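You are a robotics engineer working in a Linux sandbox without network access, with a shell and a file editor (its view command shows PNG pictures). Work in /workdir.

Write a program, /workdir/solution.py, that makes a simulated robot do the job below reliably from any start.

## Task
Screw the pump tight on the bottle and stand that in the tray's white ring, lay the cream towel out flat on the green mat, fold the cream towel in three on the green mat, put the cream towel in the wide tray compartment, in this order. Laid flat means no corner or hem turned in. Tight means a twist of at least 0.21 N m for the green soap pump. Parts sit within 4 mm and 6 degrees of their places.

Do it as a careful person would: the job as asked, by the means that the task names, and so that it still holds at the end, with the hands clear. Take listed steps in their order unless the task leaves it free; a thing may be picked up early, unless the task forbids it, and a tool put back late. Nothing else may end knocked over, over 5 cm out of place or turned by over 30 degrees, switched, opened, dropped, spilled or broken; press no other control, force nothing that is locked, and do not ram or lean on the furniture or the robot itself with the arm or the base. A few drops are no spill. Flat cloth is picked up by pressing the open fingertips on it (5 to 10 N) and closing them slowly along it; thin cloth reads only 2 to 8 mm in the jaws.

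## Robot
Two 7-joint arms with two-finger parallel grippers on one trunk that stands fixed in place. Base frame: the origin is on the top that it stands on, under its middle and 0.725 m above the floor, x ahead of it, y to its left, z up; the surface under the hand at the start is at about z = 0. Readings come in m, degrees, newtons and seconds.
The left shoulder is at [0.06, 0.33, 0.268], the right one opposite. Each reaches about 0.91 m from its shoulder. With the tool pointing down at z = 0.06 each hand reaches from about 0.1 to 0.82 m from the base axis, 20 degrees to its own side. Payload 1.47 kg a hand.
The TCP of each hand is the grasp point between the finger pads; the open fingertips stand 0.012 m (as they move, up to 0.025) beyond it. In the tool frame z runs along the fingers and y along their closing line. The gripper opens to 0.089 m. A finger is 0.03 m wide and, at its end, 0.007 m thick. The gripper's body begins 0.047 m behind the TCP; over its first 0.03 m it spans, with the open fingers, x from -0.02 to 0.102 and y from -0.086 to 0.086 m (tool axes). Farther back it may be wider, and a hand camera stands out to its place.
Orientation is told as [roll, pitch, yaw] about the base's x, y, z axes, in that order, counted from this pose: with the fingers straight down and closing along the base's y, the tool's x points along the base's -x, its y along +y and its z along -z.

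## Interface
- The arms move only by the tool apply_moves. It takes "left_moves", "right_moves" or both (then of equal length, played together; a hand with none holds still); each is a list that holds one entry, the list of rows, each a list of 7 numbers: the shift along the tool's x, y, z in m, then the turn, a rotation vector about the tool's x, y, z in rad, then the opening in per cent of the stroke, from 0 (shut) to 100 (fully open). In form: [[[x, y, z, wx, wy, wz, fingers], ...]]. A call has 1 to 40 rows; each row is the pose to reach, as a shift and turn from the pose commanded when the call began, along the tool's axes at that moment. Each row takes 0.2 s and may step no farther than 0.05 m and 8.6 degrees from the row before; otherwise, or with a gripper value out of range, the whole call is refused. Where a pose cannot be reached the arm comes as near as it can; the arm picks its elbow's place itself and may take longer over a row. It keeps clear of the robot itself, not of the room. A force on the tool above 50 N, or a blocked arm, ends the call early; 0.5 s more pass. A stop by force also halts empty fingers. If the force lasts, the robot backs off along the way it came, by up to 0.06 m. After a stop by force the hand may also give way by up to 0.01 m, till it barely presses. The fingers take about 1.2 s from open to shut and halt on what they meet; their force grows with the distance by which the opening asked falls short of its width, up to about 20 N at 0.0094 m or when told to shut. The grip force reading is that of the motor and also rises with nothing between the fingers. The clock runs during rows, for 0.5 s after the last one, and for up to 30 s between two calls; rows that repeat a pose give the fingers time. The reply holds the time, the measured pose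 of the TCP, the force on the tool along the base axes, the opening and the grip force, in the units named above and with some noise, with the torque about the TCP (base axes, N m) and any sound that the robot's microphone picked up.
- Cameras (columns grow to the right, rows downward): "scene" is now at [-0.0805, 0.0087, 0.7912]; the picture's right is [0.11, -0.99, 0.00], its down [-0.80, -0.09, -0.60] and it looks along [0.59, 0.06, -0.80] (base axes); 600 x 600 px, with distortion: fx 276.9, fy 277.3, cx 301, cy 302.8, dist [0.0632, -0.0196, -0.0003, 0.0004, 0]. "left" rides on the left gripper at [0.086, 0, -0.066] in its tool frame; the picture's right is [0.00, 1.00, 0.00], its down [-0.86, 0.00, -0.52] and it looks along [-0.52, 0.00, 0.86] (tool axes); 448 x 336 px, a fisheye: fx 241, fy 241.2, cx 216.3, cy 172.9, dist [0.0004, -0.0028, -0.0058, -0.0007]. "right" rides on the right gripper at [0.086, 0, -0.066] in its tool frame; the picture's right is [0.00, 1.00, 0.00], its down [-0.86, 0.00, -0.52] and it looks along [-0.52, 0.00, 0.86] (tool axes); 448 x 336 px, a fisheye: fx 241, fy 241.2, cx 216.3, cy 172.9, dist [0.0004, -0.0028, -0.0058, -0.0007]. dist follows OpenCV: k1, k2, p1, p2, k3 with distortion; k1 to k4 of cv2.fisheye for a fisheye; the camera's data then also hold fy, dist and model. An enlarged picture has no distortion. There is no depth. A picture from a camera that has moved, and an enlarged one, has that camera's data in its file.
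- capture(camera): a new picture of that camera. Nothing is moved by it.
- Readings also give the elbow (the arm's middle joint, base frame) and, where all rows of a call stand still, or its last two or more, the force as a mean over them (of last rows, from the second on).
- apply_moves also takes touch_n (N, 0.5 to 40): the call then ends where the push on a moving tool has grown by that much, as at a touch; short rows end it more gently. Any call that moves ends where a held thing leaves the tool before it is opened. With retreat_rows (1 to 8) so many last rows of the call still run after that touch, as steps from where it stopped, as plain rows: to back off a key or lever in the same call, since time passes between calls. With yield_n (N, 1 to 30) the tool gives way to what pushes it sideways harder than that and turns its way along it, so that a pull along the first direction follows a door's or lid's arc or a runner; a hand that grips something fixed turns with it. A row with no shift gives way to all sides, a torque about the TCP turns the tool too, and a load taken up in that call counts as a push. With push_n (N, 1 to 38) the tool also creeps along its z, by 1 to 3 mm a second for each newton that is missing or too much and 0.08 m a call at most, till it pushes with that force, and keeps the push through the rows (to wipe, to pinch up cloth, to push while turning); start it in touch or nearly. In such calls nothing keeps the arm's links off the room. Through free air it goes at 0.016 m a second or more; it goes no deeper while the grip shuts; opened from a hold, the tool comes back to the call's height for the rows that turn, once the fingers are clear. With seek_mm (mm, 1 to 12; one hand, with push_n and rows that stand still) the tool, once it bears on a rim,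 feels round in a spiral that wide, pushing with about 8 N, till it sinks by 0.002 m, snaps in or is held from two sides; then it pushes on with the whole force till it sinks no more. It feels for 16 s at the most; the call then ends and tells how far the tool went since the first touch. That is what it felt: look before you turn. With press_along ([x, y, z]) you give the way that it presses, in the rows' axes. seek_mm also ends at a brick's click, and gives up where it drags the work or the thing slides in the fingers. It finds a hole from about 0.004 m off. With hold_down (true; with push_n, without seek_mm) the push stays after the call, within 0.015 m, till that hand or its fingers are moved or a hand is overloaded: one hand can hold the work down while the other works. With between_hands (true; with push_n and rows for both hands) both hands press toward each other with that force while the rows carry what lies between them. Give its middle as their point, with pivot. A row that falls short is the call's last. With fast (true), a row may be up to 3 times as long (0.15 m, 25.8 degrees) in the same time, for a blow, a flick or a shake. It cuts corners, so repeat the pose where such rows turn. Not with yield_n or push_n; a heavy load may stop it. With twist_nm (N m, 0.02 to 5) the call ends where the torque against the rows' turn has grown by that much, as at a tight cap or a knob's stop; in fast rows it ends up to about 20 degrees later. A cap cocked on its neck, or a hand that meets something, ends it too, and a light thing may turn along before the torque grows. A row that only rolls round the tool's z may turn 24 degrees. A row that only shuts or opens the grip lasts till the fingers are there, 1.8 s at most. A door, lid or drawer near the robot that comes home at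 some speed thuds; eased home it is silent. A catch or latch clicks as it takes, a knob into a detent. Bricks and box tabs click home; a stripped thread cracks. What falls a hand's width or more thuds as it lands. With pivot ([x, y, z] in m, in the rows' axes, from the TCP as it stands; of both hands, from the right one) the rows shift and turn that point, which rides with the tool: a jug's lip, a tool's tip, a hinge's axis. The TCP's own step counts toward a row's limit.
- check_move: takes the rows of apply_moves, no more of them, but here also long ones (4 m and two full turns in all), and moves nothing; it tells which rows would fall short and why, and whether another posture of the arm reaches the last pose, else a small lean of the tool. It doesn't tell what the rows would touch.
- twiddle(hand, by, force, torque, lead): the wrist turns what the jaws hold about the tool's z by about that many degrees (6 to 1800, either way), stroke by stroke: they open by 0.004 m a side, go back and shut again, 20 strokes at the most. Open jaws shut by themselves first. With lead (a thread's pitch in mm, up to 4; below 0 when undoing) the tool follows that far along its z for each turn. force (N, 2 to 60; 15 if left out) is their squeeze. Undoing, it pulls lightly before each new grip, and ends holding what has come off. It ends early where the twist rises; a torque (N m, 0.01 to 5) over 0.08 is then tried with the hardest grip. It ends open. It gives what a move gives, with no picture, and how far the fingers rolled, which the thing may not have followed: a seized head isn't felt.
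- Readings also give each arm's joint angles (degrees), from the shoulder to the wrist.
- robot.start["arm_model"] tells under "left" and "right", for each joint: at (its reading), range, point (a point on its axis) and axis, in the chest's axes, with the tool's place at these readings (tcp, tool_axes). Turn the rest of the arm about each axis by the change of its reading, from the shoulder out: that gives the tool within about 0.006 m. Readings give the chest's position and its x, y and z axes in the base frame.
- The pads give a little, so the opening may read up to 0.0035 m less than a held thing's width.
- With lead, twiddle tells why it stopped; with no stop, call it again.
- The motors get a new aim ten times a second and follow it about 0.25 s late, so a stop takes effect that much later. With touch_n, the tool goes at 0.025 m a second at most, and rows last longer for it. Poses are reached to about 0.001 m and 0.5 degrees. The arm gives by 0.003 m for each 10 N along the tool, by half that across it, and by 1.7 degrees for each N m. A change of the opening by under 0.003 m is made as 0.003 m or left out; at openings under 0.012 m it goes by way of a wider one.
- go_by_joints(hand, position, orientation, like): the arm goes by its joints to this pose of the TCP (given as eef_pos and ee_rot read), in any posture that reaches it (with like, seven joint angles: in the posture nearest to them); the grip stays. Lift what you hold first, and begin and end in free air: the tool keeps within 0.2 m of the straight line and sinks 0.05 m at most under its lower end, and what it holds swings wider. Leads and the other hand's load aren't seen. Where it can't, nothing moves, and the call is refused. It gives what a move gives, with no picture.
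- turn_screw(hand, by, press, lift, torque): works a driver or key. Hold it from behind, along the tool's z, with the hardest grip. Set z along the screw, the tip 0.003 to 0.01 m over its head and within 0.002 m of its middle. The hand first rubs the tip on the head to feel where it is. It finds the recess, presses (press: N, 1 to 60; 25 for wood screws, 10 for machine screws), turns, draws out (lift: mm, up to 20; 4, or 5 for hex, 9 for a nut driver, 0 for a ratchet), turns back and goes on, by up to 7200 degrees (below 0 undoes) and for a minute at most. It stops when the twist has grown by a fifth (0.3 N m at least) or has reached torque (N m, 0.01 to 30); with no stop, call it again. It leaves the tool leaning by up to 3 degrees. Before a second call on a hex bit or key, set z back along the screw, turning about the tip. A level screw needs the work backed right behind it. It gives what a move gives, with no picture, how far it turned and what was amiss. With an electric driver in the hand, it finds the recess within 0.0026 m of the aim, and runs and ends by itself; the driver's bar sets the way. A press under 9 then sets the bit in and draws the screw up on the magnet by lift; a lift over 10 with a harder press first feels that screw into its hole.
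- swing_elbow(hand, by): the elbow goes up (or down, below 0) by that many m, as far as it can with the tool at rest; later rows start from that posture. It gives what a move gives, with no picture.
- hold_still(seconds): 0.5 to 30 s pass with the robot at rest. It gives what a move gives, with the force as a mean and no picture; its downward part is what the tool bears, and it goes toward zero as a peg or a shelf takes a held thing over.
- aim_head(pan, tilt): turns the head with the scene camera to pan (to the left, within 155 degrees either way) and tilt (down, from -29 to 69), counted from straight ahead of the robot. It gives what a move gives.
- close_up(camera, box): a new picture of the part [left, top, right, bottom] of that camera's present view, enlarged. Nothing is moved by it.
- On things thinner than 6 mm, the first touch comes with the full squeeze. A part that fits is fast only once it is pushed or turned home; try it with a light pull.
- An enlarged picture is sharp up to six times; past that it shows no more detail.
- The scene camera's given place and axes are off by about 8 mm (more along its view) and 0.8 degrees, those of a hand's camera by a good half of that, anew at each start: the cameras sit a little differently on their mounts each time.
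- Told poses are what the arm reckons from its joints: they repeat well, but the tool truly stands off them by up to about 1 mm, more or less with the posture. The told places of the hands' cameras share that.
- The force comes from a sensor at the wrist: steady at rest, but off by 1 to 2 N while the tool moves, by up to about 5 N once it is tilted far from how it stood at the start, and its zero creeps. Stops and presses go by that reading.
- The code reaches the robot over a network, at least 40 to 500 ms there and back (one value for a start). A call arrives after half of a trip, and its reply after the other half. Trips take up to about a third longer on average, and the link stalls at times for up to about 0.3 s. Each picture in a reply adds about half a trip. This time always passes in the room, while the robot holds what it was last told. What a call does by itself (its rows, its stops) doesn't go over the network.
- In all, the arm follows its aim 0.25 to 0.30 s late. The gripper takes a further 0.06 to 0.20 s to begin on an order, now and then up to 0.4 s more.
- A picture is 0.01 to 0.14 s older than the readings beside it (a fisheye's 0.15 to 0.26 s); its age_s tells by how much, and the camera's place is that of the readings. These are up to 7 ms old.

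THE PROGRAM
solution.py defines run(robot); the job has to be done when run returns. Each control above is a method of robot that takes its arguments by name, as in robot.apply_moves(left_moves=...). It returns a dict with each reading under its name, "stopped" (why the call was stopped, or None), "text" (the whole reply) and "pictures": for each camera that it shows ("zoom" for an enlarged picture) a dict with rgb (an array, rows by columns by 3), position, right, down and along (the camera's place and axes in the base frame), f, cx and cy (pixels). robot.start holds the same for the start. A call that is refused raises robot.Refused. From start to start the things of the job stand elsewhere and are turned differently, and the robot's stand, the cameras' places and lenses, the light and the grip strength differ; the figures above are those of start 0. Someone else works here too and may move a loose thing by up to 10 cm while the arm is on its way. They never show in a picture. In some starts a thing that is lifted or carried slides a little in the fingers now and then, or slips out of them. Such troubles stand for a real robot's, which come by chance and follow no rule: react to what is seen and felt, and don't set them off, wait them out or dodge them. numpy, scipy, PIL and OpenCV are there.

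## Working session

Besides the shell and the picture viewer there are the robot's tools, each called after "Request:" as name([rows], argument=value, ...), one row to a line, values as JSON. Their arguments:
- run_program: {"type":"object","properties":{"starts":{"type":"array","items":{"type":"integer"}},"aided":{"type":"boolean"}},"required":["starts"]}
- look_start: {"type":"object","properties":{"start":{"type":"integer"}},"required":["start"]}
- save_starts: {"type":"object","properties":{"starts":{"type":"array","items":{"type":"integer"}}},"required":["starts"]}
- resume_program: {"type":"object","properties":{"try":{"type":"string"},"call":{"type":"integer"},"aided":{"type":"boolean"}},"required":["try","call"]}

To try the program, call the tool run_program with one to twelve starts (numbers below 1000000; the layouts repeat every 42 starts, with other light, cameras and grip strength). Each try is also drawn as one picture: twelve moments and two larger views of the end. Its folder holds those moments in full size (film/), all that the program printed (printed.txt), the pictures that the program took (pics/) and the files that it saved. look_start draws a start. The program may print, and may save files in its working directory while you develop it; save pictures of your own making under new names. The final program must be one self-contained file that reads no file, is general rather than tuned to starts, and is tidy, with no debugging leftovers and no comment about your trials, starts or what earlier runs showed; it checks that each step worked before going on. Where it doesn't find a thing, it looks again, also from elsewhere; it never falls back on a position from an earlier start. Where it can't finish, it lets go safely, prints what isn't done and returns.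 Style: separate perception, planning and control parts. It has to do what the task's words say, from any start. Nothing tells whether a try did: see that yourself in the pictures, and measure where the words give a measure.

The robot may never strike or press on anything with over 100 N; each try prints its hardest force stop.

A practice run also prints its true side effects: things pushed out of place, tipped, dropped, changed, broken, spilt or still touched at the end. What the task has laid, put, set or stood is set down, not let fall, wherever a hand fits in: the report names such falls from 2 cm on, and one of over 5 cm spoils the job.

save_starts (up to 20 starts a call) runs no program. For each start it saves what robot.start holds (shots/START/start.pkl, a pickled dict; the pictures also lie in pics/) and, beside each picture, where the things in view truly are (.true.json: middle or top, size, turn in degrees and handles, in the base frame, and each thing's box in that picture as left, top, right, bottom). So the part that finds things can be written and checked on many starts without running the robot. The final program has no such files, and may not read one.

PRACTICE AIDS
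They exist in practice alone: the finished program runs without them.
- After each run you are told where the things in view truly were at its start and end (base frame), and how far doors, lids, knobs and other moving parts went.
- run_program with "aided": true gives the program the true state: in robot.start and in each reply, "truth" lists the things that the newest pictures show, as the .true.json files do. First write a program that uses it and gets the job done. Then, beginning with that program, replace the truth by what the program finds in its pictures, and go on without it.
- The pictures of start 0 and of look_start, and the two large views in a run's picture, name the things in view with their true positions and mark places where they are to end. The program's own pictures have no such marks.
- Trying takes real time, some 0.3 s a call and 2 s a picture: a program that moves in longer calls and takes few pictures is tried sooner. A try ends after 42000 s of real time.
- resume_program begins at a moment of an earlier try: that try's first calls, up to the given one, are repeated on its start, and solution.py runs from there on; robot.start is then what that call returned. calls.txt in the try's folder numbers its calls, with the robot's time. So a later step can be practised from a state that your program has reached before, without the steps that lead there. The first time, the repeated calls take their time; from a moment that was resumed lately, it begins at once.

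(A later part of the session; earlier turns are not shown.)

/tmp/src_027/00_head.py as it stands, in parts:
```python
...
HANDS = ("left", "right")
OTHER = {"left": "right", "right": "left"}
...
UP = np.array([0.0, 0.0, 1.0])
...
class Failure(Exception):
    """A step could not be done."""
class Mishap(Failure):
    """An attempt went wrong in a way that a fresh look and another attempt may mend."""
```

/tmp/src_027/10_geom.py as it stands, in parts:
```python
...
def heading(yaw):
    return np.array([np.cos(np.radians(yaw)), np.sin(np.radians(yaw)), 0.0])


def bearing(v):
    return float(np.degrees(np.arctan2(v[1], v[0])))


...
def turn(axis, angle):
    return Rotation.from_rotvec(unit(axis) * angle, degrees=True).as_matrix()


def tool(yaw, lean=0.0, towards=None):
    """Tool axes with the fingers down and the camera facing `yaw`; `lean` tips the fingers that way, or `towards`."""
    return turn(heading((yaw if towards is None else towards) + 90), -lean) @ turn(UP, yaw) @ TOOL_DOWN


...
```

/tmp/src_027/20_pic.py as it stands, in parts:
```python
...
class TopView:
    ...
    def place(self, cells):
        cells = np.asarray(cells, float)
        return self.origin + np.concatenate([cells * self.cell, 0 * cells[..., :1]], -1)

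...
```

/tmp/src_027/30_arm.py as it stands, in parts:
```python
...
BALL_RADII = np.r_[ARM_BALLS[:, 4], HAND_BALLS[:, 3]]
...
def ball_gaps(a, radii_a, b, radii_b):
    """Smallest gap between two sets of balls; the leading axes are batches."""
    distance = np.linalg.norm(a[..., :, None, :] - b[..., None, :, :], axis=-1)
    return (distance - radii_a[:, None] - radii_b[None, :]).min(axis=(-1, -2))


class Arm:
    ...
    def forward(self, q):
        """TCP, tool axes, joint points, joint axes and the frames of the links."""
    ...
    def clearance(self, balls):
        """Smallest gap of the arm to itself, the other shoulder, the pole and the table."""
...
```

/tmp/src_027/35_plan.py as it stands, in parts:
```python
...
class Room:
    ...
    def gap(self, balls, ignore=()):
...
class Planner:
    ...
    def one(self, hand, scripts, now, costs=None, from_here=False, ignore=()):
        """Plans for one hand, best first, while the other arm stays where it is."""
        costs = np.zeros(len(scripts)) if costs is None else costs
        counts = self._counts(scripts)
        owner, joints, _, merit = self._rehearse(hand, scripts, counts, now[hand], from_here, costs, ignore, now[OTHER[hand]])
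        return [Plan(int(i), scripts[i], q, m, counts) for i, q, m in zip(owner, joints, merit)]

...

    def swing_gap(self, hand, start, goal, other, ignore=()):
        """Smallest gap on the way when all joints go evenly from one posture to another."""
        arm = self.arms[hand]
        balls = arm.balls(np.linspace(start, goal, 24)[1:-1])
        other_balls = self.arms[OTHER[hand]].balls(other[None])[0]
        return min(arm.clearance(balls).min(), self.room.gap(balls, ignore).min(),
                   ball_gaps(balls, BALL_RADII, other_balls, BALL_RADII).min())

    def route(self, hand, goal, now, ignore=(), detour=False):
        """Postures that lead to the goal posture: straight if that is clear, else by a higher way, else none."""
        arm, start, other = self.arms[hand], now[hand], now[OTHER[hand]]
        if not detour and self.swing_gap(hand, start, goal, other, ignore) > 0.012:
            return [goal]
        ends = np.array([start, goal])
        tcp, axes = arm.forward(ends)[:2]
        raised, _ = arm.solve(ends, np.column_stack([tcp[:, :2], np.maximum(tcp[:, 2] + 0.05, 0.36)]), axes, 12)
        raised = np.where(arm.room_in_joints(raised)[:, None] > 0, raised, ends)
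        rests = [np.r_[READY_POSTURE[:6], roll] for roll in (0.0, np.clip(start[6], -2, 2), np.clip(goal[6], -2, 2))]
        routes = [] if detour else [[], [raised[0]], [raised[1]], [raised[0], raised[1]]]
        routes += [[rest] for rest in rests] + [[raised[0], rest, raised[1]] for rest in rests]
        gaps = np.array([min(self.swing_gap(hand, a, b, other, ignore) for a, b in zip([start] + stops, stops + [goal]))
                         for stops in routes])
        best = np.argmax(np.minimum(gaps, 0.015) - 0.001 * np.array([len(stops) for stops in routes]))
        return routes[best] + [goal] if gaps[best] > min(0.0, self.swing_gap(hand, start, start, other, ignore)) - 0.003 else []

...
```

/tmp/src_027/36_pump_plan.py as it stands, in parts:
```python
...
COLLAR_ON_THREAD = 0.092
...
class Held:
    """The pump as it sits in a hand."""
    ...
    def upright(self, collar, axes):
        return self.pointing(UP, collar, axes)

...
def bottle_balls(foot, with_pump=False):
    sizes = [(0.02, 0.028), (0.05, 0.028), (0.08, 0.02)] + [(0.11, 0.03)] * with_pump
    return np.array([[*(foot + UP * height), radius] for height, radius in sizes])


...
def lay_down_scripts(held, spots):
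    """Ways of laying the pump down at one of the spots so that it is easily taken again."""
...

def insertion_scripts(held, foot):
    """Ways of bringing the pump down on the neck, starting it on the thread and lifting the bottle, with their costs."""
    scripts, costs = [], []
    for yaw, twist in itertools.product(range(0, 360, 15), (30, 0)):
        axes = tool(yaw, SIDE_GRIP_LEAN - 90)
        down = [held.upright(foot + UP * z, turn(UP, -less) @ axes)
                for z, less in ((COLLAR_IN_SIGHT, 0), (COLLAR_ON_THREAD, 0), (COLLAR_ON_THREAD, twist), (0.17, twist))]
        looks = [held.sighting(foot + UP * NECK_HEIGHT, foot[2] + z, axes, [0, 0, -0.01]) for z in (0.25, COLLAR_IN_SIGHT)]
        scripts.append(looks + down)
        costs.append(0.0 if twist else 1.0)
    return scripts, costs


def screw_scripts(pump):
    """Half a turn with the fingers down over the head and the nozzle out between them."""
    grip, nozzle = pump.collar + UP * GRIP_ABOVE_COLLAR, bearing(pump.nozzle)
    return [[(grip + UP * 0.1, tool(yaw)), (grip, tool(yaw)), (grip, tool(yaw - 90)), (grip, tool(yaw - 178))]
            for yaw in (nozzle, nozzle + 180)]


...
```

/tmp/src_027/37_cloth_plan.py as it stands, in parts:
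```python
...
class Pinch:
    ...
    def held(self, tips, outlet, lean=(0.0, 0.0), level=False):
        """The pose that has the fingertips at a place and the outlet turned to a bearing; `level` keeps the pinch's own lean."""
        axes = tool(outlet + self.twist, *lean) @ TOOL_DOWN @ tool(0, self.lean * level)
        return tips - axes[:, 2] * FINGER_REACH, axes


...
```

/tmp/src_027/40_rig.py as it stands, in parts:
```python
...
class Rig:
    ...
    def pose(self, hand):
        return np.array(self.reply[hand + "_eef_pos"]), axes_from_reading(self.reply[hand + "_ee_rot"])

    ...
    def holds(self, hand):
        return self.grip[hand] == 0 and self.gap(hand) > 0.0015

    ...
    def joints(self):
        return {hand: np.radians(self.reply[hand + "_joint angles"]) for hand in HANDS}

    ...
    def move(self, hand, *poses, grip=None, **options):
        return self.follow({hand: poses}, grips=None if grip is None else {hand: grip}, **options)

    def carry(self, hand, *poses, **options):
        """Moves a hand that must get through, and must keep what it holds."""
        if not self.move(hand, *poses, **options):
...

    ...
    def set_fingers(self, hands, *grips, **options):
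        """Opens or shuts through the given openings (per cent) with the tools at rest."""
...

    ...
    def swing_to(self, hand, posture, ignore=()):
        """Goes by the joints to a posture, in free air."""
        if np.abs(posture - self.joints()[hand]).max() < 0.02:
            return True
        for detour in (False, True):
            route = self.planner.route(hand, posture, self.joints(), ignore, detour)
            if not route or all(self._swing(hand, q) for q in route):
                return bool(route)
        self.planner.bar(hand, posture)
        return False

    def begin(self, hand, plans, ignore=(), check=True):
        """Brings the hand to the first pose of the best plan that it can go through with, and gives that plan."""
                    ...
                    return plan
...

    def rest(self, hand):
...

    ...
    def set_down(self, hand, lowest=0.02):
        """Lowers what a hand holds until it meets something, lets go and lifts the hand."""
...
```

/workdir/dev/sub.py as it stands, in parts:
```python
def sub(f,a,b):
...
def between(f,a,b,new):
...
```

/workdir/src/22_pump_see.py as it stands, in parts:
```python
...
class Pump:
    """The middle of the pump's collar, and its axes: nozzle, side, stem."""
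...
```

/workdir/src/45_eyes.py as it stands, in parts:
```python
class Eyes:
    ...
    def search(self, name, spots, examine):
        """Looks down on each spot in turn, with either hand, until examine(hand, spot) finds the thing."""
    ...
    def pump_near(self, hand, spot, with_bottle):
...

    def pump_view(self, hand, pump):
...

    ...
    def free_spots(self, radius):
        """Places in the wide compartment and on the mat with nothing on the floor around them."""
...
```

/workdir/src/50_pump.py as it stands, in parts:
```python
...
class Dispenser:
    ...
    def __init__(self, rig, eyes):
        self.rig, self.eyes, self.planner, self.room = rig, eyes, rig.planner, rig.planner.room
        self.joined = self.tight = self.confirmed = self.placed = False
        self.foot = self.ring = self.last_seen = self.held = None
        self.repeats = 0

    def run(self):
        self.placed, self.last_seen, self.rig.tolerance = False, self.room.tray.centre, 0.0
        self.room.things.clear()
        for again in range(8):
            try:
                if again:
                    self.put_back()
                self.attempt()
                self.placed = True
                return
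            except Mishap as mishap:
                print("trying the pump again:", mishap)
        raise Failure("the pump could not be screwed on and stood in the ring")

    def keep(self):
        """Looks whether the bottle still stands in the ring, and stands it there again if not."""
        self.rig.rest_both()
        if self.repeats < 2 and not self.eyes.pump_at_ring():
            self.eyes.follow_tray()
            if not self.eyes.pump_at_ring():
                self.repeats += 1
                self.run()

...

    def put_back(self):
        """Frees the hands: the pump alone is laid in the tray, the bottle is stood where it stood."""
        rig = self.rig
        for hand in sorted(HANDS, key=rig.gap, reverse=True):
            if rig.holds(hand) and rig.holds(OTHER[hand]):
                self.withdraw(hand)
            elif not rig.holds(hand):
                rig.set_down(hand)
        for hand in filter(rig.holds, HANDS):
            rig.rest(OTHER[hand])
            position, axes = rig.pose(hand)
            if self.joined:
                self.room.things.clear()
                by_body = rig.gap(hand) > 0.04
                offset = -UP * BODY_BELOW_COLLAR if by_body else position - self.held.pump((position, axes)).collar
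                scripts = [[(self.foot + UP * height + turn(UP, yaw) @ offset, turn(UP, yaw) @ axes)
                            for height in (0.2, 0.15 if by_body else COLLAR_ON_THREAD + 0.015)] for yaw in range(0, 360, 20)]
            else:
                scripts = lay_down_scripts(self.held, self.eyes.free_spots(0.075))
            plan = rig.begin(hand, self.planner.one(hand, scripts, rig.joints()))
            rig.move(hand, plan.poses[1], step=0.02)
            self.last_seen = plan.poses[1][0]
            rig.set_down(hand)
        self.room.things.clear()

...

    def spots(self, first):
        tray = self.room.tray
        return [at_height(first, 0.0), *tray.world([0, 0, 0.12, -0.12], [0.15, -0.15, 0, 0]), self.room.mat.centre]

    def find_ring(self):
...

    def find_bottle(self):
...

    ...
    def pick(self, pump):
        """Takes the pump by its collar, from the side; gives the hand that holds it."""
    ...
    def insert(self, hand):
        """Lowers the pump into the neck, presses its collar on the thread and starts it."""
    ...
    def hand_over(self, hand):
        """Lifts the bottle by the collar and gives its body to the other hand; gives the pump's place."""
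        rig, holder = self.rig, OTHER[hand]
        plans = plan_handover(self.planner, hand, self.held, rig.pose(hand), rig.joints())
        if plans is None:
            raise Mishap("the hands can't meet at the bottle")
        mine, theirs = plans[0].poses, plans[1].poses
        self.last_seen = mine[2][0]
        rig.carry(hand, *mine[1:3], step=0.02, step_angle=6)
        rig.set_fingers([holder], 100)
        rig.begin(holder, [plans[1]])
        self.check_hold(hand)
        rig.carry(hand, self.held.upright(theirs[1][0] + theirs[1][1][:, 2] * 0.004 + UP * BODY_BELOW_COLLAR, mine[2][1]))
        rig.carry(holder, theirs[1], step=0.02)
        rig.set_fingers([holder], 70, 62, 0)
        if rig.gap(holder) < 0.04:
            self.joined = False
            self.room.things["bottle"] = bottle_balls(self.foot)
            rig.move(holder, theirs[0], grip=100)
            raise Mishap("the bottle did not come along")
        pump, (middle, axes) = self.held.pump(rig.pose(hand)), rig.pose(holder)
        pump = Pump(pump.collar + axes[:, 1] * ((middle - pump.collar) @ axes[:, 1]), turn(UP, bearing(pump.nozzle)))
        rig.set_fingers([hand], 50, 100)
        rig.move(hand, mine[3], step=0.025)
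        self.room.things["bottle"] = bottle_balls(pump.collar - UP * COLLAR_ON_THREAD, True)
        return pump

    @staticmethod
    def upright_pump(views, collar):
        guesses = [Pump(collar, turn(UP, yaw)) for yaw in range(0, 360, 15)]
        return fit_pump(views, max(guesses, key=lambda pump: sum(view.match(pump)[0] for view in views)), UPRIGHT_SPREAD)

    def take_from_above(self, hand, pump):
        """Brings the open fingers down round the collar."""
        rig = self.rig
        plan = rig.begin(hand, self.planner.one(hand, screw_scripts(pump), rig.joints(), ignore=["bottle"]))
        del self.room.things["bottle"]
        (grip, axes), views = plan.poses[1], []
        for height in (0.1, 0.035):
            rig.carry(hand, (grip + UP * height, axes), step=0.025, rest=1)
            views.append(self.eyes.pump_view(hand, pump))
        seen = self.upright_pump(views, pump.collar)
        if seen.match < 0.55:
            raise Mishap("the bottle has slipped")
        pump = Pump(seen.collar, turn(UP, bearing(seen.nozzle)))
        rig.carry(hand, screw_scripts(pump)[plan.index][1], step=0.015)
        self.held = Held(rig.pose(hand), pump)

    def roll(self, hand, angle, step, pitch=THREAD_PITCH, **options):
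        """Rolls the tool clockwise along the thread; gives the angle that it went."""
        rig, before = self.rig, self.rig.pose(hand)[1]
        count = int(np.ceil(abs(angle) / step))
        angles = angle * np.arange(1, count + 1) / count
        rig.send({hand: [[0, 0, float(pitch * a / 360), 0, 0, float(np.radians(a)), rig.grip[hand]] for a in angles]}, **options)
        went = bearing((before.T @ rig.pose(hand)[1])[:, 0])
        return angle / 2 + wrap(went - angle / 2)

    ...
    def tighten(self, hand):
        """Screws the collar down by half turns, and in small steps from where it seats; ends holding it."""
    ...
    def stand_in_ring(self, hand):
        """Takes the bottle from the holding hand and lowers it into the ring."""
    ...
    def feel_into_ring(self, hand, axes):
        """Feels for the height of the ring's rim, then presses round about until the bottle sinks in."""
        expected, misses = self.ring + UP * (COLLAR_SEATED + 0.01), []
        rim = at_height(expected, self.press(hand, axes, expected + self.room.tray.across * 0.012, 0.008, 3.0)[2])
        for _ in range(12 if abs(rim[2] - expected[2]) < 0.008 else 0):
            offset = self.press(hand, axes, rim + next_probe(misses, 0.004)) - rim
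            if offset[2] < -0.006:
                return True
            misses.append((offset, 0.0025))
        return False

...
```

```bash
cd /workdir && for d in runs/027_* runs/026_*; do echo -n "$d: "; grep -E "^#[0-9]+ go_by" $d/log.txt | grep -E "g=0.0[234]" | sed -E 's/^#([0-9]+).* ([lr]) p=\[[^,]*,[^,]*,([^]]*)\].*/\1\2:\3/' | tr '\n' ' '; echo; done; cat src/30_arm.py
```

```text
runs/027_start252: 54r:0.2623 140l:0.7408 143l:0.1193 166l:0.7411 167r:0.7394 170l:0.1196 180r:0.1206 191l:0.7408 192r:0.4037 193r:0.7416 196l:0.4054 197l:0.1208 207r:0.1202 218l:0.7392 219r:0.4029 220r:0.7416 223l:0.1205 224r:0.405 225r:0.1195 240l:0.7396 241r:0.7395 244l:0.1199 245r:0.1178 260l:0.7405 261r:0.4202 262r:0.7395 265l:0.3766 266l:0.1249 267r:0.4196 268r:0.1252 280l:0.7407 281r:0.7414 285l:0.1198 286r:0.1202 298l:0.7408 299r:0.7424 301r:0.7405 305r:0.1197 317r:0.7408 
runs/027_start253: 56r:0.2617 149l:0.7389 150r:0.7408 153l:0.1199 154r:0.4062 155r:0.1198 170l:0.3701 171l:0.7401 172r:0.3683 173r:0.7405 176l:0.1199 177r:0.1199 192l:0.7397 193r:0.7396 196l:0.4011 197l:0.1249 198r:0.3602 199r:0.1245 211l:0.0345 212l:0.1818 213l:0.3988 214l:0.7407 215r:0.3321 216r:0.7399 220l:0.7912 221l:0.1249 222r:0.4528 223r:0.1199 235r:0.7402 236l:0.3872 237l:0.7406 242r:0.4091 243r:0.1202 256r:0.7384 
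runs/027_start257: 54r:0.262 134r:0.7399 148r:0.1199 159l:0.7407 160r:0.7398 163l:0.1205 164r:0.1206 176l:0.742 177r:0.7403 180l:0.1202 181r:0.1192 196l:0.3724 197l:0.7413 198r:0.3709 199r:0.7397 202l:0.3743 203l:0.1247 204r:0.3754 205r:0.1239 220l:0.3684 221l:0.7417 222r:0.3701 223r:0.7401 226l:0.1201 227r:0.1199 242l:0.7393 243r:0.7412 246r:0.3718 247r:0.1248 257l:0.1198 268l:0.7408 269r:0.7399 272l:0.4066 273l:0.1207 274r:0.1196 289l:0.368 290l:0.74 291r:0.3712 292r:0.7402 295l:0.1204 296r:0.1247 311l:0.7389 312r:0.7407 315l:0.3674 316l:0.1244 317r:0.3743 318r:0.1245 333l:0.7394 334r:0.7396 337l:0.1247 338r:0.3843 339r:0.1244 351l:0.3608 352l:0.4617 353l:0.7401 354r:0.0548 355r:0.3146 356r:0.7415 360r:0.1247 361l:0.4362 362l:0.124 374l:0.7402 375r:0.3914 376r:0.7407 381r:0.1181 393r:0.7409 
runs/027_start258: 54r:0.2627 153l:0.3604 154l:0.7409 155r:0.7406 159l:0.1195 170r:0.1192 181l:0.74 182r:0.7394 185l:0.1201 186r:0.1181 201l:0.7391 202r:0.7394 205l:0.4277 206l:0.1199 207r:0.1209 222l:0.3985 223l:0.7403 224r:0.7422 227l:0.3983 228l:0.1202 229r:0.3979 230r:0.1195 242l:0.3551 243l:0.7403 244r:0.7399 248l:0.4271 249l:0.1202 250r:0.1204 262l:0.3991 263l:0.7404 264r:0.3983 265r:0.7406 270r:0.4085 271r:0.1196 283r:0.7411 
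runs/027_start263: 58r:0.1608 59r:0.2637 151l:0.7409 152r:0.7408 155l:0.1201 156r:0.1203 171l:0.7403 172r:0.3602 173r:0.7411 176l:0.1201 177r:0.119 192l:0.7401 193r:0.7397 196l:0.1207 197r:0.1204 209l:0.399 210l:0.7397 211r:0.7405 215l:0.3596 216l:0.12 217r:0.1209 229l:0.7407 230r:0.7398 235l:0.1253 248l:0.4082 249l:0.7412 
runs/027_start269: 54r:0.2631 139r:0.7401 152r:0.4006 153r:0.1204 164l:0.7406 165r:0.7409 168l:0.1199 169r:0.4083 170r:0.1203 187l:0.3729 188l:0.7405 189r:0.3702 190r:0.7404 193l:0.12 194r:0.1191 209l:0.741 210r:0.7398 213l:0.3753 214l:0.1244 215r:0.3827 216r:0.1247 231l:0.3723 232l:0.7406 233r:0.3742 234r:0.7415 237l:0.433 238l:0.1243 239r:0.3599 240r:0.1247 248l:0.4263 249l:0.7401 250r:0.3864 251r:0.741 254l:0.4329 255l:0.1247 256r:0.3603 257r:0.1241 269l:0.7413 270r:0.3829 271r:0.74 275l:0.1245 276r:0.4222 277r:0.1249 289l:0.3605 290l:0.74 291r:0.741 296r:0.1207 308r:0.7403 
runs/027_start271: 55r:0.263 182r:0.1307 183r:0.2262 193r:0.2108 217r:0.2274 267r:0.1709 272r:0.1021 273r:0.1865 291r:0.221 
runs/027_start277: 55r:0.2628 61r:0.1891 100r:0.2623 193l:0.74 194r:0.3698 195r:0.74 198l:0.1205 199r:0.4024 200r:0.1204 215l:0.3602 216l:0.7406 217r:0.7417 219r:0.7405 221l:0.1194 222r:0.1194 237l:0.7397 238r:0.7413 239l:0.7405 241l:0.7403 242l:0.7403 244l:0.1196 245r:0.1201 257l:0.3602 258l:0.7408 259r:0.2866 260r:0.7396 264l:0.4065 265l:0.1198 266r:0.1192 278l:0.3601 279l:0.7401 280r:0.7417 285r:0.1213 297r:0.7412 
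runs/027_start279: 54r:0.2621 88r:0.2717 91r:0.2272 94r:0.2277 97r:0.2613 171r:0.7424 174r:0.4103 175r:0.1196 196l:0.3746 197l:0.7396 198r:0.7409 201l:0.1201 202r:0.3806 204r:0.3992 208l:0.7411 209r:0.7404 212l:0.1199 213r:0.3722 214r:0.1243 230l:0.7408 231r:0.7403 234l:0.3804 235l:0.1243 236r:0.3747 237r:0.1243 252l:0.3727 253l:0.7409 254r:0.3716 255r:0.7403 258l:0.4319 259l:0.1244 263l:0.4695 264l:0.7398 267l:0.4337 268l:0.125 269r:0.3595 270r:0.1242 282l:0.7406 283r:0.3862 284r:0.7399 288l:0.1246 289r:0.4239 290r:0.1253 302l:0.3602 303l:0.7407 304r:0.7399 309r:0.1201 322r:0.74 
runs/027_start284: 54r:0.2627 144l:0.7405 145r:0.369 146r:0.739 149l:0.1205 150r:0.1204 165l:0.741 166r:0.7386 169l:0.1245 170r:0.1205 185l:0.741 186r:0.74 189l:0.3598 190l:0.1245 191r:0.3989 192r:0.1242 204l:0.4182 205l:0.7401 206r:0.3548 207r:0.7394 211l:0.4263 212l:0.121 213r:0.1202 225l:0.3605 226l:0.7406 227r:0.7389 232r:0.1201 244r:0.7421 
runs/027_start288: 54r:0.2634 131l:0.7402 145l:0.409 146l:0.1205 157l:0.3708 158l:0.7403 159r:0.7404 162l:0.12 163r:0.3802 164r:0.1246 180l:0.3735 181l:0.741 182r:0.3709 183r:0.7405 186l:0.1204 187r:0.3782 188r:0.1242 203l:0.3726 204l:0.7396 205r:0.3707 206r:0.7401 209l:0.4316 210l:0.1248 211r:0.3596 212r:0.1242 224l:0.7413 225r:0.3811 226r:0.7401 230l:0.3794 231l:0.1245 232r:0.4217 233r:0.1252 245l:0.3604 246l:0.7406 247r:0.7399 252r:0.1183 264r:0.7416 
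runs/027_start293: 56r:0.2625 134r:0.7412 137r:0.4087 138r:0.1199 161l:0.7398 162r:0.741 165r:0.1196 175l:0.1207 186l:0.7405 187r:0.7403 190l:0.1195 191r:0.4103 192r:0.1205 207l:0.3724 208l:0.7409 209r:0.3703 210r:0.7403 213l:0.1203 214r:0.1202 229l:0.7418 230r:0.7405 233l:0.4333 234l:0.1252 235r:0.3589 236r:0.1241 248l:0.7401 249r:0.38 250r:0.7397 254l:0.1247 255r:0.4259 256r:0.1252 268r:0.7406 269l:0.3949 270l:0.7401 275r:0.1243 277r:0.1248 290r:0.7408 295l:0.1255 308l:0.7397 309l:0.7407 311l:0.7406 312l:0.7406 
runs/026_start215: 55r:0.2624 89r:0.2717 92r:0.2275 95r:0.2271 98r:0.2595 192r:0.7389 206r:0.1207 217l:0.7409 218r:0.7407 220l:0.12 221r:0.4072 222r:0.1205 237l:0.3733 238l:0.7411 239r:0.3711 240r:0.7407 242l:0.1201 243r:0.1202 258l:0.7398 259r:0.74 261l:0.375 262l:0.1241 263r:0.3798 264r:0.1252 279l:0.3682 280l:0.7407 281r:0.373 282r:0.7408 284l:0.1187 285r:0.1202 300l:0.74 301r:0.7409 303l:0.4069 304l:0.1243 305r:0.3593 306r:0.1237 318l:0.2188 319l:0.7392 320r:0.3246 321r:0.741 324l:0.125 325r:0.4263 326r:0.1244 338l:0.3598 339l:0.7399 340r:0.7409 344r:0.1208 356r:0.7396 
runs/026_start220: 57l:0.2617 149r:0.7394 159l:0.74 161l:0.1347 169l:0.7397 172r:0.1174 182l:0.1187 193l:0.7399 194r:0.7412 196l:0.1201 197r:0.1195 212l:0.374 213l:0.7405 214r:0.7394 216l:0.372 217l:0.1246 218r:0.373 219r:0.1248 234l:0.367 235l:0.7394 236r:0.7403 238l:0.125 239r:0.1194 254l:0.7405 255r:0.7414 257l:0.436 258l:0.1252 259r:0.3596 260r:0.1242 272l:0.3374 273l:0.7428 274r:0.3678 275r:0.7411 278l:0.1246 279r:0.4368 280r:0.1242 293l:0.3988 294l:0.7402 295r:0.7411 299l:0.3742 300l:0.1249 312l:0.7393 
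runs/026_start221: 56r:0.1596 57r:0.2623 91r:0.2717 94r:0.228 97r:0.2277 100r:0.1712 101r:0.2606 195l:0.7396 196r:0.7407 198l:0.1189 199r:0.1207 214l:0.7412 215r:0.741 217l:0.1198 218r:0.1197 233l:0.7393 234r:0.74 236l:0.1186 237r:0.3601 238r:0.12 250l:0.3988 251l:0.7404 252r:0.7404 255l:0.1197 256r:0.3986 257r:0.1204 269l:0.7401 270r:0.7422 274r:0.124 286r:0.4152 287r:0.74 291l:0.4075 292l:0.1256 304l:0.4219 305l:0.7399 
runs/026_start222: 57r:0.1894 90r:0.2627 183l:0.3983 184l:0.7406 185r:0.74 187r:0.1212 197l:0.3597 198l:0.1199 209l:0.3599 210l:0.7404 211r:0.7418 213l:0.4063 214l:0.1197 215r:0.1203 230l:0.3602 231l:0.7404 232r:0.7392 234l:0.4098 235l:0.1197 236r:0.4071 237r:0.1212 252l:0.4033 253l:0.7406 254r:0.3679 255r:0.741 257l:0.4118 258l:0.1194 259r:0.1202 271l:0.7407 272r:0.7404 275l:0.1202 276r:0.1198 288l:0.74 289r:0.7406 293r:0.1195 305r:0.3423 306r:0.7392 
runs/026_start225: 54r:0.1637 55r:0.262 150l:0.36 151l:0.7401 152r:0.7413 154l:0.1197 155r:0.3607 156r:0.1205 171r:0.7406 172l:0.3987 173l:0.7403 175l:0.1198 176r:0.1245 191l:0.7421 192r:0.74 194l:0.4286 195l:0.1254 196r:0.3604 197r:0.1248 209l:0.3707 210l:0.7929 211l:0.741 212r:0.3203 213r:0.7407 216l:0.1245 217r:0.4295 218r:0.1246 230l:0.3603 231l:0.741 232r:0.7391 236r:0.1196 248r:0.7395 252r:0.1248 264r:0.7407 
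runs/026_start227: 55r:0.2637 63r:0.2721 66r:0.2277 69r:0.2283 72r:0.2623 148r:0.7395 161r:0.1205 172l:0.7405 173r:0.7411 175l:0.4064 176l:0.1196 177r:0.373 178r:0.1254 193l:0.4506 194l:0.7407 195r:0.3707 196r:0.7411 198l:0.1192 208r:0.4046 209r:0.1202 220l:0.7398 221r:0.7406 223l:0.12 224r:0.3704 225r:0.1241 240l:0.7416 241r:0.7413 243l:0.3781 244l:0.1246 245r:0.3788 246r:0.1244 261l:0.3688 262l:0.7412 263r:0.3727 264r:0.741 266l:0.4351 267l:0.1241 268r:0.3603 269r:0.1243 281l:0.7405 282r:0.4537 283r:0.7413 286l:0.1252 287r:0.4219 288r:0.1251 300l:0.3599 301l:0.5038 302l:0.7406 303r:0.7409 307r:0.1198 319r:0.7411 
runs/026_start229: 54r:0.2615 139r:0.7402 141r:0.1334 149r:0.7383 151r:0.1317 160r:0.3989 161r:0.7401 174r:0.4033 175r:0.1197 186l:0.7398 187r:0.7393 189l:0.1194 190r:0.4041 191r:0.1204 206l:0.3717 207l:0.7407 208r:0.3722 209r:0.7407 211l:0.1185 212r:0.1195 227l:0.7408 228r:0.7394 229l:0.7405 231l:0.1193 232r:0.1207 247l:0.3606 248l:0.7407 249r:0.7396 251l:0.3987 252l:0.12 253r:0.1247 265l:0.74 266r:0.7406 269l:0.1198 270r:0.1199 282l:0.3602 283l:0.7406 284r:0.7402 288r:0.4032 289r:0.1198 301r:0.74 305r:0.1249 317r:0.7407 
runs/026_start234: 55r:0.2622 136r:0.7404 138r:0.1345 146r:0.7405 148r:0.1337 156r:0.7407 159r:0.4206 160r:0.1197 181l:0.3601 182l:0.7409 183r:0.7408 185l:0.4067 186l:0.1205 187r:0.1202 202l:0.3681 203l:0.7403 204r:0.3752 205r:0.74 207l:0.3873 208l:0.1243 209r:0.3758 210r:0.1251 226l:0.3705 227l:0.7411 228r:0.3701 229r:0.7405 231l:0.1244 232r:0.4257 233r:0.1247 248l:0.741 249r:0.7397 251l:0.3988 252l:0.12 253r:0.1248 265l:0.7412 266r:0.7413 269l:0.1202 270r:0.1197 282l:0.36 283l:0.7406 284r:0.7402 288r:0.4015 289r:0.1203 301r:0.7399 
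runs/026_start237: 56r:0.2618 144r:0.7397 154l:0.7406 155r:0.741 158r:0.409 159r:0.1204 169l:0.1188 180l:0.3734 181l:0.7399 182r:0.7413 184l:0.1207 185r:0.3757 186r:0.1252 202l:0.7412 203r:0.7407 204l:0.7408 206l:0.1243 207r:0.3797 208r:0.1251 223l:0.3685 224l:0.7396 225r:0.3708 226r:0.7397 228l:0.4351 229l:0.1252 230r:0.3599 231r:0.1243 243l:0.7409 244r:0.382 245r:0.7425 248l:0.1249 249r:0.4272 250r:0.1241 262l:0.3594 263l:0.7403 264r:0.7395 268r:0.1178 280r:0.7425 284r:0.1249 296r:0.7396 300r:0.1252 312r:0.739 315r:0.1236 328r:0.7406 330r:0.4106 331r:0.1204 341l:0.1195 
runs/026_start240: 57r:0.1898 110r:0.2623 195l:0.3695 196l:0.7418 197r:0.7406 199l:0.1199 200r:0.1201 215l:0.3501 216l:0.7405 217r:0.3744 218r:0.7399 220l:0.1201 221r:0.1202 236l:0.7416 237r:0.7406 239l:0.1202 240r:0.1202 252l:0.7408 253r:0.7406 256l:0.12 257r:0.1197 269l:0.7405 270r:0.7392 274r:0.1189 286r:0.7397 
runs/026_start246: 55r:0.2635 131l:0.7416 132l:0.7402 134l:0.1336 142l:0.7389 152r:0.7398 155r:0.4239 156r:0.1209 166l:0.4076 167l:0.1204 178l:0.3693 179l:0.7408 180r:0.7396 182r:0.3712 183r:0.1254 193l:0.4063 194l:0.1204 205l:0.368 206l:0.7407 207r:0.7409 209r:0.3747 210r:0.1252 220l:0.4062 221l:0.12 233l:0.3686 234l:0.7401 235r:0.7407 237l:0.3687 238l:0.1235 248r:0.1194 259l:0.7409 260r:0.7407 262l:0.3717 263l:0.1249 273r:0.1195 285l:0.7396 286r:0.74 288r:0.3735 289r:0.1246 299l:0.4069 300l:0.1206 311l:0.3686 312l:0.7408 313r:0.7403 315r:0.3717 316r:0.1244 327l:0.4101 328l:0.1206 
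runs/026_start251: 56r:0.2627 143l:0.7409 157l:0.4046 158l:0.1209 169l:0.7395 170r:0.7407 172l:0.12 173r:0.1195 189l:0.3702 190l:0.7405 191r:0.3695 192r:0.7405 194l:0.1205 195r:0.1188 210l:0.7409 211r:0.7393 213r:0.433 214r:0.1249 224l:0.1209 235l:0.74 236r:0.7405 238r:0.12 249l:0.118 260l:0.74 261r:0.7406 263l:0.1201 264r:0.1196 279l:0.3748 280l:0.7407 281r:0.3684 282r:0.7419 284l:0.1206 285r:0.1198 300l:0.7402 301r:0.7397 303l:0.3786 304l:0.1244 305r:0.3732 306r:0.1242 321l:0.3673 322l:0.7403 323r:0.7404 325l:0.125 326r:0.3893 327r:0.1248 339l:0.3605 340l:0.4747 341l:0.7405 342r:0.0624 343r:0.3215 344r:0.7399 347l:0.4001 348l:0.1244 349r:0.3586 350r:0.1249 362l:0.0663 363l:0.3239 364l:0.7399 365r:0.3466 366r:0.7402 370l:0.3766 371l:0.1253 
# ---------------------------------------------------------------- planning: the arms

# Balls that cover the right arm: (link, x, y, z, radius), from the shoulder with all joints at zero.
ARM_BALLS = np.array([
    (0, 0, 0, -0.235, 0.060), (0, 0, 0, -0.160, 0.052), (1, 0, 0, -0.080, 0.052), (1, 0, 0, 0.000, 0.058),
    (2, 0, 0.085, 0.000, 0.055), (2, 0, 0.080, 0.105, 0.052), (2, 0, 0, 0.130, 0.055), (2, 0, 0, 0.210, 0.050),
    (3, 0.045, 0, 0.285, 0.062), (4, 0.050, -0.085, 0.293, 0.052), (4, -0.010, -0.075, 0.385, 0.050),
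    (4, -0.025, 0, 0.420, 0.050), (4, -0.025, 0, 0.490, 0.046), (5, -0.025, -0.050, 0.555, 0.042),
    (5, -0.025, -0.055, 0.635, 0.044), (6, -0.025, 0.010, 0.635, 0.048), (6, -0.101, 0, 0.635, 0.048),
    (6, -0.101, 0, 0.705, 0.044)])
# Balls that cover a gripper and its camera: (x, y, z, radius) in the tool frame.
HAND_BALLS = np.array([
    (0, 0, -0.125, 0.040), (0, 0, -0.1, 0.037), (0, 0, -0.075, 0.030), (0.048, 0, -0.095, 0.022), (0.084, 0, -0.073, 0.024),
    (-0.04, 0, -0.104, 0.03), (0, 0.028, -0.108, 0.026), (0, -0.028, -0.108, 0.026),
    (0, 0.050, -0.062, 0.022), (0, -0.050, -0.062, 0.022), (0, 0.025, -0.020, 0.017), (0, -0.025, -0.020, 0.017)])
BALL_RADII = np.r_[ARM_BALLS[:, 4], HAND_BALLS[:, 3]]
KEPT_RADII = BALL_RADII + 0.017 * (np.arange(len(BALL_RADII)) < 4)          # as the other arm has to keep off them
FIRST_HAND_BALL = len(ARM_BALLS)
FIRST_WRIST_BALL = FIRST_HAND_BALL - 4
FIRST_ELBOW_BALL = 8
# The head's pole with its bracket: (x, y, z, radius).
POLE_BALLS = np.array([(0, 0, 0.03, 0.045), (0, 0, 0.09, 0.04), (0.04, 0, 0.125, 0.026)]
                      + [(-0.01 - 0.17 * z, 0, z, 0.028) for z in np.arange(0.18, 0.7, 0.05)]
                      + [(-0.13, 0, 0.78, 0.09)])
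SHOULDER_SWEEP = 0.155          # the room that an arm needs about its shoulder to swing freely
READY_POSTURE = np.radians([0, -32, 0, 118, 0, 94, 0])
REST_POSTURE = np.radians([0, -32, 0, 100, 0, 40, 0])


def ball_gaps(a, radii_a, b, radii_b):
    """Smallest gap between two sets of balls; the leading axes are batches."""
    distance = np.linalg.norm(a[..., :, None, :] - b[..., None, :, :], axis=-1)
    return (distance - radii_a[:, None] - radii_b[None, :]).min(axis=(-1, -2))


class Arm:
    """Kinematics of one arm. Every method works on a batch of joint vectors."""

    def __init__(self, start, hand):
        model = start["arm_model"][hand]
        chest, origin = np.array(start["chest axes"]).T, np.array(start["chest position"])
        self.hand = hand
        self.limits = np.radians(model["range"])
        self.balls_at_zero = np.zeros((len(ARM_BALLS), 3))
        self._describe(np.array(model["point"]) @ chest.T + origin, np.array(model["axis"]) @ chest.T,
                       chest @ model["tcp"] + origin, chest @ np.array(model["tool_axes"]).T)
        tcp, axes, points, directions, _ = self.forward(-np.radians([model["at"]]))
        self._describe(points[0], directions[0], tcp[0], axes[0])
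        self.shoulder = self.points[0]
        self.balls_at_zero = self.shoulder + ARM_BALLS[:, 1:4] * [1, -SIDE[hand], 1]

    def _describe(self, points, directions, tcp, axes):
        self.points, self.directions, self.tcp = points, unit(directions), tcp
        self.axes = Rotation.from_matrix(axes).as_matrix()
        self.cross = np.array([np.cross(np.eye(3), d) for d in self.directions])

    def forward(self, q):
        """TCP, tool axes, joint points, joint axes and the frames of the links."""
        rotation, shift = np.tile(np.eye(3), (len(q), 1, 1)), np.zeros((len(q), 3))
        points, directions, frames = [], [], []
        for i, k in enumerate(self.cross):
            frames.append((rotation, shift))
            points.append(rotation @ self.points[i] + shift)
            directions.append(rotation @ self.directions[i])
            angle = q[:, i, None, None]
            rotation = rotation @ (np.eye(3) + np.sin(angle) * k + (1 - np.cos(angle)) * (k @ k))
            shift = points[-1] - rotation @ self.points[i]
        return rotation @ self.tcp + shift, rotation @ self.axes, np.stack(points, 1), np.stack(directions, 1), frames

    def balls(self, q):
        tcp, axes, _, _, frames = self.forward(q)
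        arm = [frames[int(link)][0] @ centre + frames[int(link)][1]
               for link, centre in zip(ARM_BALLS[:, 0], self.balls_at_zero)]
        hand = tcp[:, None] + HAND_BALLS[:, :3] @ axes.transpose(0, 2, 1)
        return np.concatenate([np.stack(arm, 1), hand], 1)

    def solve(self, q, position, axes, rounds):
        """Least joint motion from q towards a pose; gives the joints and the miss that is left."""
        for _ in range(rounds):
            tcp, now, points, directions, _ = self.forward(q)
            spin = Rotation.from_matrix(axes @ now.transpose(0, 2, 1)).as_rotvec()
            error = np.concatenate([position - tcp, 0.25 * spin], 1)
            jacobian = np.concatenate([np.cross(directions, tcp[:, None] - points), 0.25 * directions], 2)
            gram = jacobian.transpose(0, 2, 1) @ jacobian + 2e-4 * np.eye(6)
            change = (jacobian @ np.linalg.solve(gram, error[..., None]))[..., 0]
            q = q + change / np.maximum(1.0, np.abs(change).max(1, keepdims=True) / 0.5)
        return q, np.linalg.norm(error, axis=1)

    def postures(self, positions, axes):
        """Postures with the elbow swung variously for each pose, and the pose that each belongs to."""
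        swings = np.radians([-100, -70, -40, -15, 15, 40, 70, 100])
        owner = np.repeat(np.arange(len(positions)), len(swings))
        swing = np.tile(swings, len(positions))
        positions, axes = positions[owner], axes[owner]
        wrist = positions - 0.2 * axes[:, :, 2] - self.shoulder
        sense = self.directions[0, 2]
        azimuth = np.arctan2(wrist[:, 1], wrist[:, 0])
        roll = np.arctan2(axes[:, 1, 0], axes[:, 0, 0]) - azimuth
        far = np.clip((np.linalg.norm(wrist[:, :2], axis=1) - 0.3) / 0.35, 0, 1)
        q = np.stack([sense * (azimuth + swing * (1 - 0.7 * far)), -0.6 + 1.2 * far, -sense * swing * 0.8,
                      2.3 - 1.5 * far, 0 * far, 1.3 + 0 * far, -sense * wrap(roll, 2 * np.pi)], 1)
        q, miss = self.solve(q, positions, axes, 24)
        q = wrap(q, 2 * np.pi)
        good = (miss < 1e-3) & (self.room_in_joints(q) > 0.03) & (np.abs(q[:, 4]) < 2.6)
        return q[good], owner[good]

    def room_in_joints(self, q):
        room = np.minimum(q - self.limits[:, 0], self.limits[:, 1] - q)
        return np.minimum(room.min(1), q[:, 3] - 0.12)

    def clearance(self, balls):
        """Smallest gap of the arm to itself, the other shoulder, the pole and the table."""
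        radii, elbow, wrist, hand = BALL_RADII, FIRST_ELBOW_BALL, FIRST_WRIST_BALL, FIRST_HAND_BALL
        gaps = [ball_gaps(balls[:, wrist:], radii[wrist:], balls[:, :elbow], radii[:elbow]),
                ball_gaps(balls[:, hand:], radii[hand:], balls[:, elbow:wrist + 2], radii[elbow:wrist + 2]) + 0.01,
                ball_gaps(balls[:, wrist:], radii[wrist:], self.shoulder[None] * [1, -1, 1], np.array([SHOULDER_SWEEP])),
                ball_gaps(balls[:, 4:], radii[4:], POLE_BALLS[:, :3], POLE_BALLS[:, 3]),
                (balls[:, 4:hand, 2] - radii[4:hand]).min(1) - 0.01,
                (balls[:, hand:-2, 2] - radii[hand:-2]).min(1) + 0.005]
        return np.min(gaps, axis=0)
```

```bash
cd /workdir && cat dev/sub.py && cat > /tmp/ed1.py <<'EOF'
exec(open('/workdir/dev/sub.py').read())
F='50_pump.py'
sub(F,'''        self.foot = self.ring = self.last_seen = self.held = None
        self.repeats = 0
''','''        self.foot = self.ring = self.last_seen = self.held = self.offered = None
        self.repeats = 0
''')
between(F,'    def run(self):','    def keep(self):','''    def run(self):
        self.placed, self.last_seen, self.rig.tolerance, regrips = False, self.room.tray.centre, 0.0, 0
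        self.room.things.clear()
        for again in range(10):
            regrips = regrips + 1 if self.holder() and regrips < 3 else 0
            try:
                if regrips:
                    self.clear_collar(OTHER[self.holder()])
                else:
                    if again:
                        self.put_back()
                    self.assemble()
                self.finish(OTHER[self.holder()])
                self.placed = True
                return
            except Mishap as mishap:
                print("trying the pump again:", mishap)
        with contextlib.suppress(Mishap):
            self.put_back()
        raise Failure("the pump could not be screwed on and stood in the ring")

''')
between(F,'    def put_back(self):','    def spots(self, first):','''    def holder(self):
        """The hand that has the bottle by its body, if there is one."""
        return next((hand for hand in HANDS if self.rig.holds(hand) and self.rig.gap(hand) > 0.04), None)

    def put_back(self):
        """Frees the hands: the bottle is stood where it stood; the pump alone, or a bottle held by its body, is laid down."""
        rig = self.rig
        for hand in sorted(HANDS, key=rig.gap, reverse=True):
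            if rig.holds(hand) and rig.holds(OTHER[hand]):
                self.withdraw(hand)
            elif not rig.holds(hand):
                rig.set_down(hand)
        for hand in filter(rig.holds, HANDS):
            rig.rest(OTHER[hand])
            if self.joined:
                self.room.things.clear()
            if hand == self.holder():
                scripts = bottle_down_scripts(self.eyes.free_spots(0.075))
            elif self.joined:
                scripts = stand_scripts(self.held, rig.pose(hand)[1], self.foot)
            else:
                scripts = lay_down_scripts(self.held, self.eyes.free_spots(0.075))
            plan = rig.begin(hand, self.planner.one(hand, scripts, rig.joints()))
            rig.move(hand, plan.poses[1], step=0.02)
            self.last_seen = plan.poses[1][0]
            rig.set_down(hand)
        self.room.things.clear()

    def withdraw(self, hand):
        """Opens the fingers and draws them back from the bottle."""
        self.rig.set_fingers([hand], 70, 100)
        position, axes = self.rig.pose(hand)
        self.rig.move(hand, (position - axes[:, 2] * 0.1, axes), step=0.03)

    def clear_collar(self, hand):
        """Takes a hand away from the bottle that the other one holds."""
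        if np.linalg.norm(self.rig.pose(hand)[0] - self.offered.collar) < 0.08:
            self.withdraw(hand)
        self.room.things["bottle"] = bottle_balls(self.offered.collar - UP * COLLAR_ON_THREAD, True)
        self.rig.rest(hand)

    def assemble(self):
        """Finds the parts and puts them together; ends with the bottle in the hand that is to hold it."""
        self.find_ring()
        pump = self.eyes.search("pump", self.spots(self.last_seen), lambda h, spot: self.eyes.pump_near(h, spot, self.joined))
        self.joined |= pump.upright
        if not self.joined:
            self.find_bottle()
        hand = self.pick(pump)
        if not self.joined:
            self.insert(hand)
        self.hand_over(hand)

    def finish(self, hand):
        self.take_from_above(hand)
        if self.tight:
            self.rig.set_fingers([hand], 45, 0)
        else:
            self.tighten(hand)
            self.tight = True
        self.stand_in_ring(hand)

''')
sub(F,'''gives its body to the other hand; gives the pump's place."""''','''gives its body to the other hand."""''')
sub(F,'''        rig.set_fingers([holder], 70, 62, 0)
        if rig.gap(holder) < 0.04:''','''        rig.set_fingers([holder], 70, 62, 0)
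        if holder != self.holder():''')
between(F,'''        pump = Pump(pump.collar + axes[:, 1] * ((middle''','''    @staticmethod
    def upright_pump''','''        self.offered = Pump(pump.collar + axes[:, 1] * ((middle - pump.collar) @ axes[:, 1]), turn(UP, bearing(pump.nozzle)))
        rig.set_fingers([hand], 50, 100)
        rig.move(hand, mine[3], step=0.025)

''')
between(F,'    def take_from_above(self, hand, pump):','    def roll(self','''    def take_from_above(self, hand):
        """Brings the open fingers down round the collar, so that the wrist has half a turn before it."""
        rig = self.rig
        for _ in range(3):
            pump, views = self.offered, []
            self.room.things["bottle"] = bottle_balls(pump.collar - UP * COLLAR_ON_THREAD, True)
            plan = rig.begin(hand, self.planner.one(hand, screw_scripts(pump), rig.joints(), ignore=["bottle"]))
            del self.room.things["bottle"]
            grip, axes = plan.poses[1]
            for height in (0.1, 0.035):
                rig.carry(hand, (grip + UP * height, axes), step=0.025, rest=1)
                views.append(self.eyes.pump_view(hand, pump))
            seen = self.upright_pump(views, pump.collar)
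            if seen.match < 0.55:
                raise Mishap("the bottle has slipped")
            self.offered = Pump(seen.collar, turn(UP, bearing(seen.nozzle)))
            script = max(screw_scripts(self.offered), key=lambda poses: poses[1][1][:, 0] @ axes[:, 0])
            off = abs(bearing(axes.T @ script[1][1][:, 0]))
            if off < 10 or (off < 30 and self.planner.one(hand, [[rig.pose(hand)] + script[1:]], rig.joints(), from_here=True)):
                rig.carry(hand, script[1], step=0.015)
                self.held = Held(rig.pose(hand), self.offered)
                return
            rig.carry(hand, plan.poses[0], step=0.025)
        raise Mishap("the nozzle is not where it was seen")

''')
sub(F,'''range(12 if abs(rim[2] - expected[2]) < 0.008 else 0)''','''range(12 if -0.014 < rim[2] - expected[2] < 0.008 else 0)''')
F='36_pump_plan.py'
sub(F,'''def insertion_scripts(held, foot):''','''def bottle_down_scripts(spots):
    """Ways of laying the bottle that is held by its body on its side."""
    return [[(spot + UP * height - heading(yaw) * 0.03, tool(yaw)) for height in (0.2, 0.05)]
            for spot, yaw in itertools.product(spots, range(0, 360, 45))]


def stand_scripts(held, axes, foot):
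    """Ways of standing the bottle that is held by its collar on a spot."""
    return [[held.upright(foot + UP * height, turn(UP, yaw) @ axes) for height in (0.2, COLLAR_ON_THREAD + 0.015)]
            for yaw in range(0, 360, 20)]


def insertion_scripts(held, foot):''')
F='35_plan.py'
between(F,'    def swing_gap(self','    def route(self','''    def swing_gap(self, hand, start, goal, other, ignore=(), laden=False):
        """Smallest gap on the way when all joints go evenly from one posture to another; a laden hand has to stay high."""
        arm, way = self.arms[hand], np.linspace(start, goal, 24)
        balls, heights = arm.balls(way[1:-1]), arm.forward(way)[0][:, 2]
        other_balls = self.arms[OTHER[hand]].balls(other[None])[0]
        return min(arm.clearance(balls).min(), self.room.gap(balls, ignore).min(),
                   ball_gaps(balls, BALL_RADII, other_balls, BALL_RADII).min(),
                   heights.min() - min(heights[[0, -1]].min() - 0.035, 0.14) if laden else np.inf)

''')
sub(F,'def route(self, hand, goal, now, ignore=(), detour=False):','def route(self, hand, goal, now, ignore=(), detour=False, laden=False):')
sub(F,'self.swing_gap(hand, start, goal, other, ignore) > 0.012','self.swing_gap(hand, start, goal, other, ignore, laden) > 0.012')
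sub(F,'self.swing_gap(hand, a, b, other, ignore) for a, b','self.swing_gap(hand, a, b, other, ignore, laden) for a, b')
sub('40_rig.py','self.planner.route(hand, posture, self.joints(), ignore, detour)','self.planner.route(hand, posture, self.joints(), ignore, detour, self.holds(hand))')
EOF
python3 /tmp/ed1.py && cat src/*.py > /tmp/clean.py && python3 dev/undef.py /tmp/clean.py; awk 'length>135' /tmp/clean.py
```

```text
def sub(f,a,b):
    f='/workdir/src/'+f; s=open(f).read(); assert s.count(a)==1,(f,s.count(a),a); open(f,'w').write(s.replace(a,b))
def between(f,a,b,new):
    f='/workdir/src/'+f; s=open(f).read(); i=s.index(a); j=s.index(b,i) if b else len(s); open(f,'w').write(s[:i]+new+s[j:])
    places = sorted(((cost + 2 * count_near(room.misses, point, 0.008), point, twist) for cost, point, twist in places), key=lambda place: place[0])
    return max(0.22 - distance, 0) / 0.03 + max(distance - 0.68, 0) / 0.05 + (point[1] * SIDE[hand] < 0.05) * max(0.2 - point[0], 0) / 0.04
        strains = [strain(hand, point) for hand in HANDS for point in (self.points[hand], self.track(hand)[-4][0], self.track(hand)[-1][0])]
        return [Way(pinch, [pinch.pose(0.07)] + [pinch.held(p, pinch.outlet + swivel + slack, leaning(hand, p, lean)) for p, swivel in track],
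        return [Lay({self.hand: self.points[2], OTHER[self.hand]: tail}, self.site.centre, self.site, sense, (0.34, DIAGONAL_SPAN), 0.02)
        cost += min(lay.cost(sites) for lay in trail.lays(trail.start)) + strain(hand, corner.point) + 8 * max(-trail.aside[0] - 0.2, 0)
            passing = [gap_to_circles(np.linspace(packet.centre, first, 12), thing[:, [0, 1, 3]]).min() for thing in room.things.values()]
        wall = Box(middle - normal * TRAY_WALL / 2 + np.cross(UP, normal) * aside * (length / 2 - 0.038), bearing(normal), [0.06, 0.05])
        return [spot for spot in spots if all(np.linalg.norm(thing[0, :2] - spot[:2]) > radius + 0.035 for thing in room.things.values())]
        """Turns a flap over from the hardest of the ends that the boxes face, and gives that box; None unless the arms can do them all."""
```

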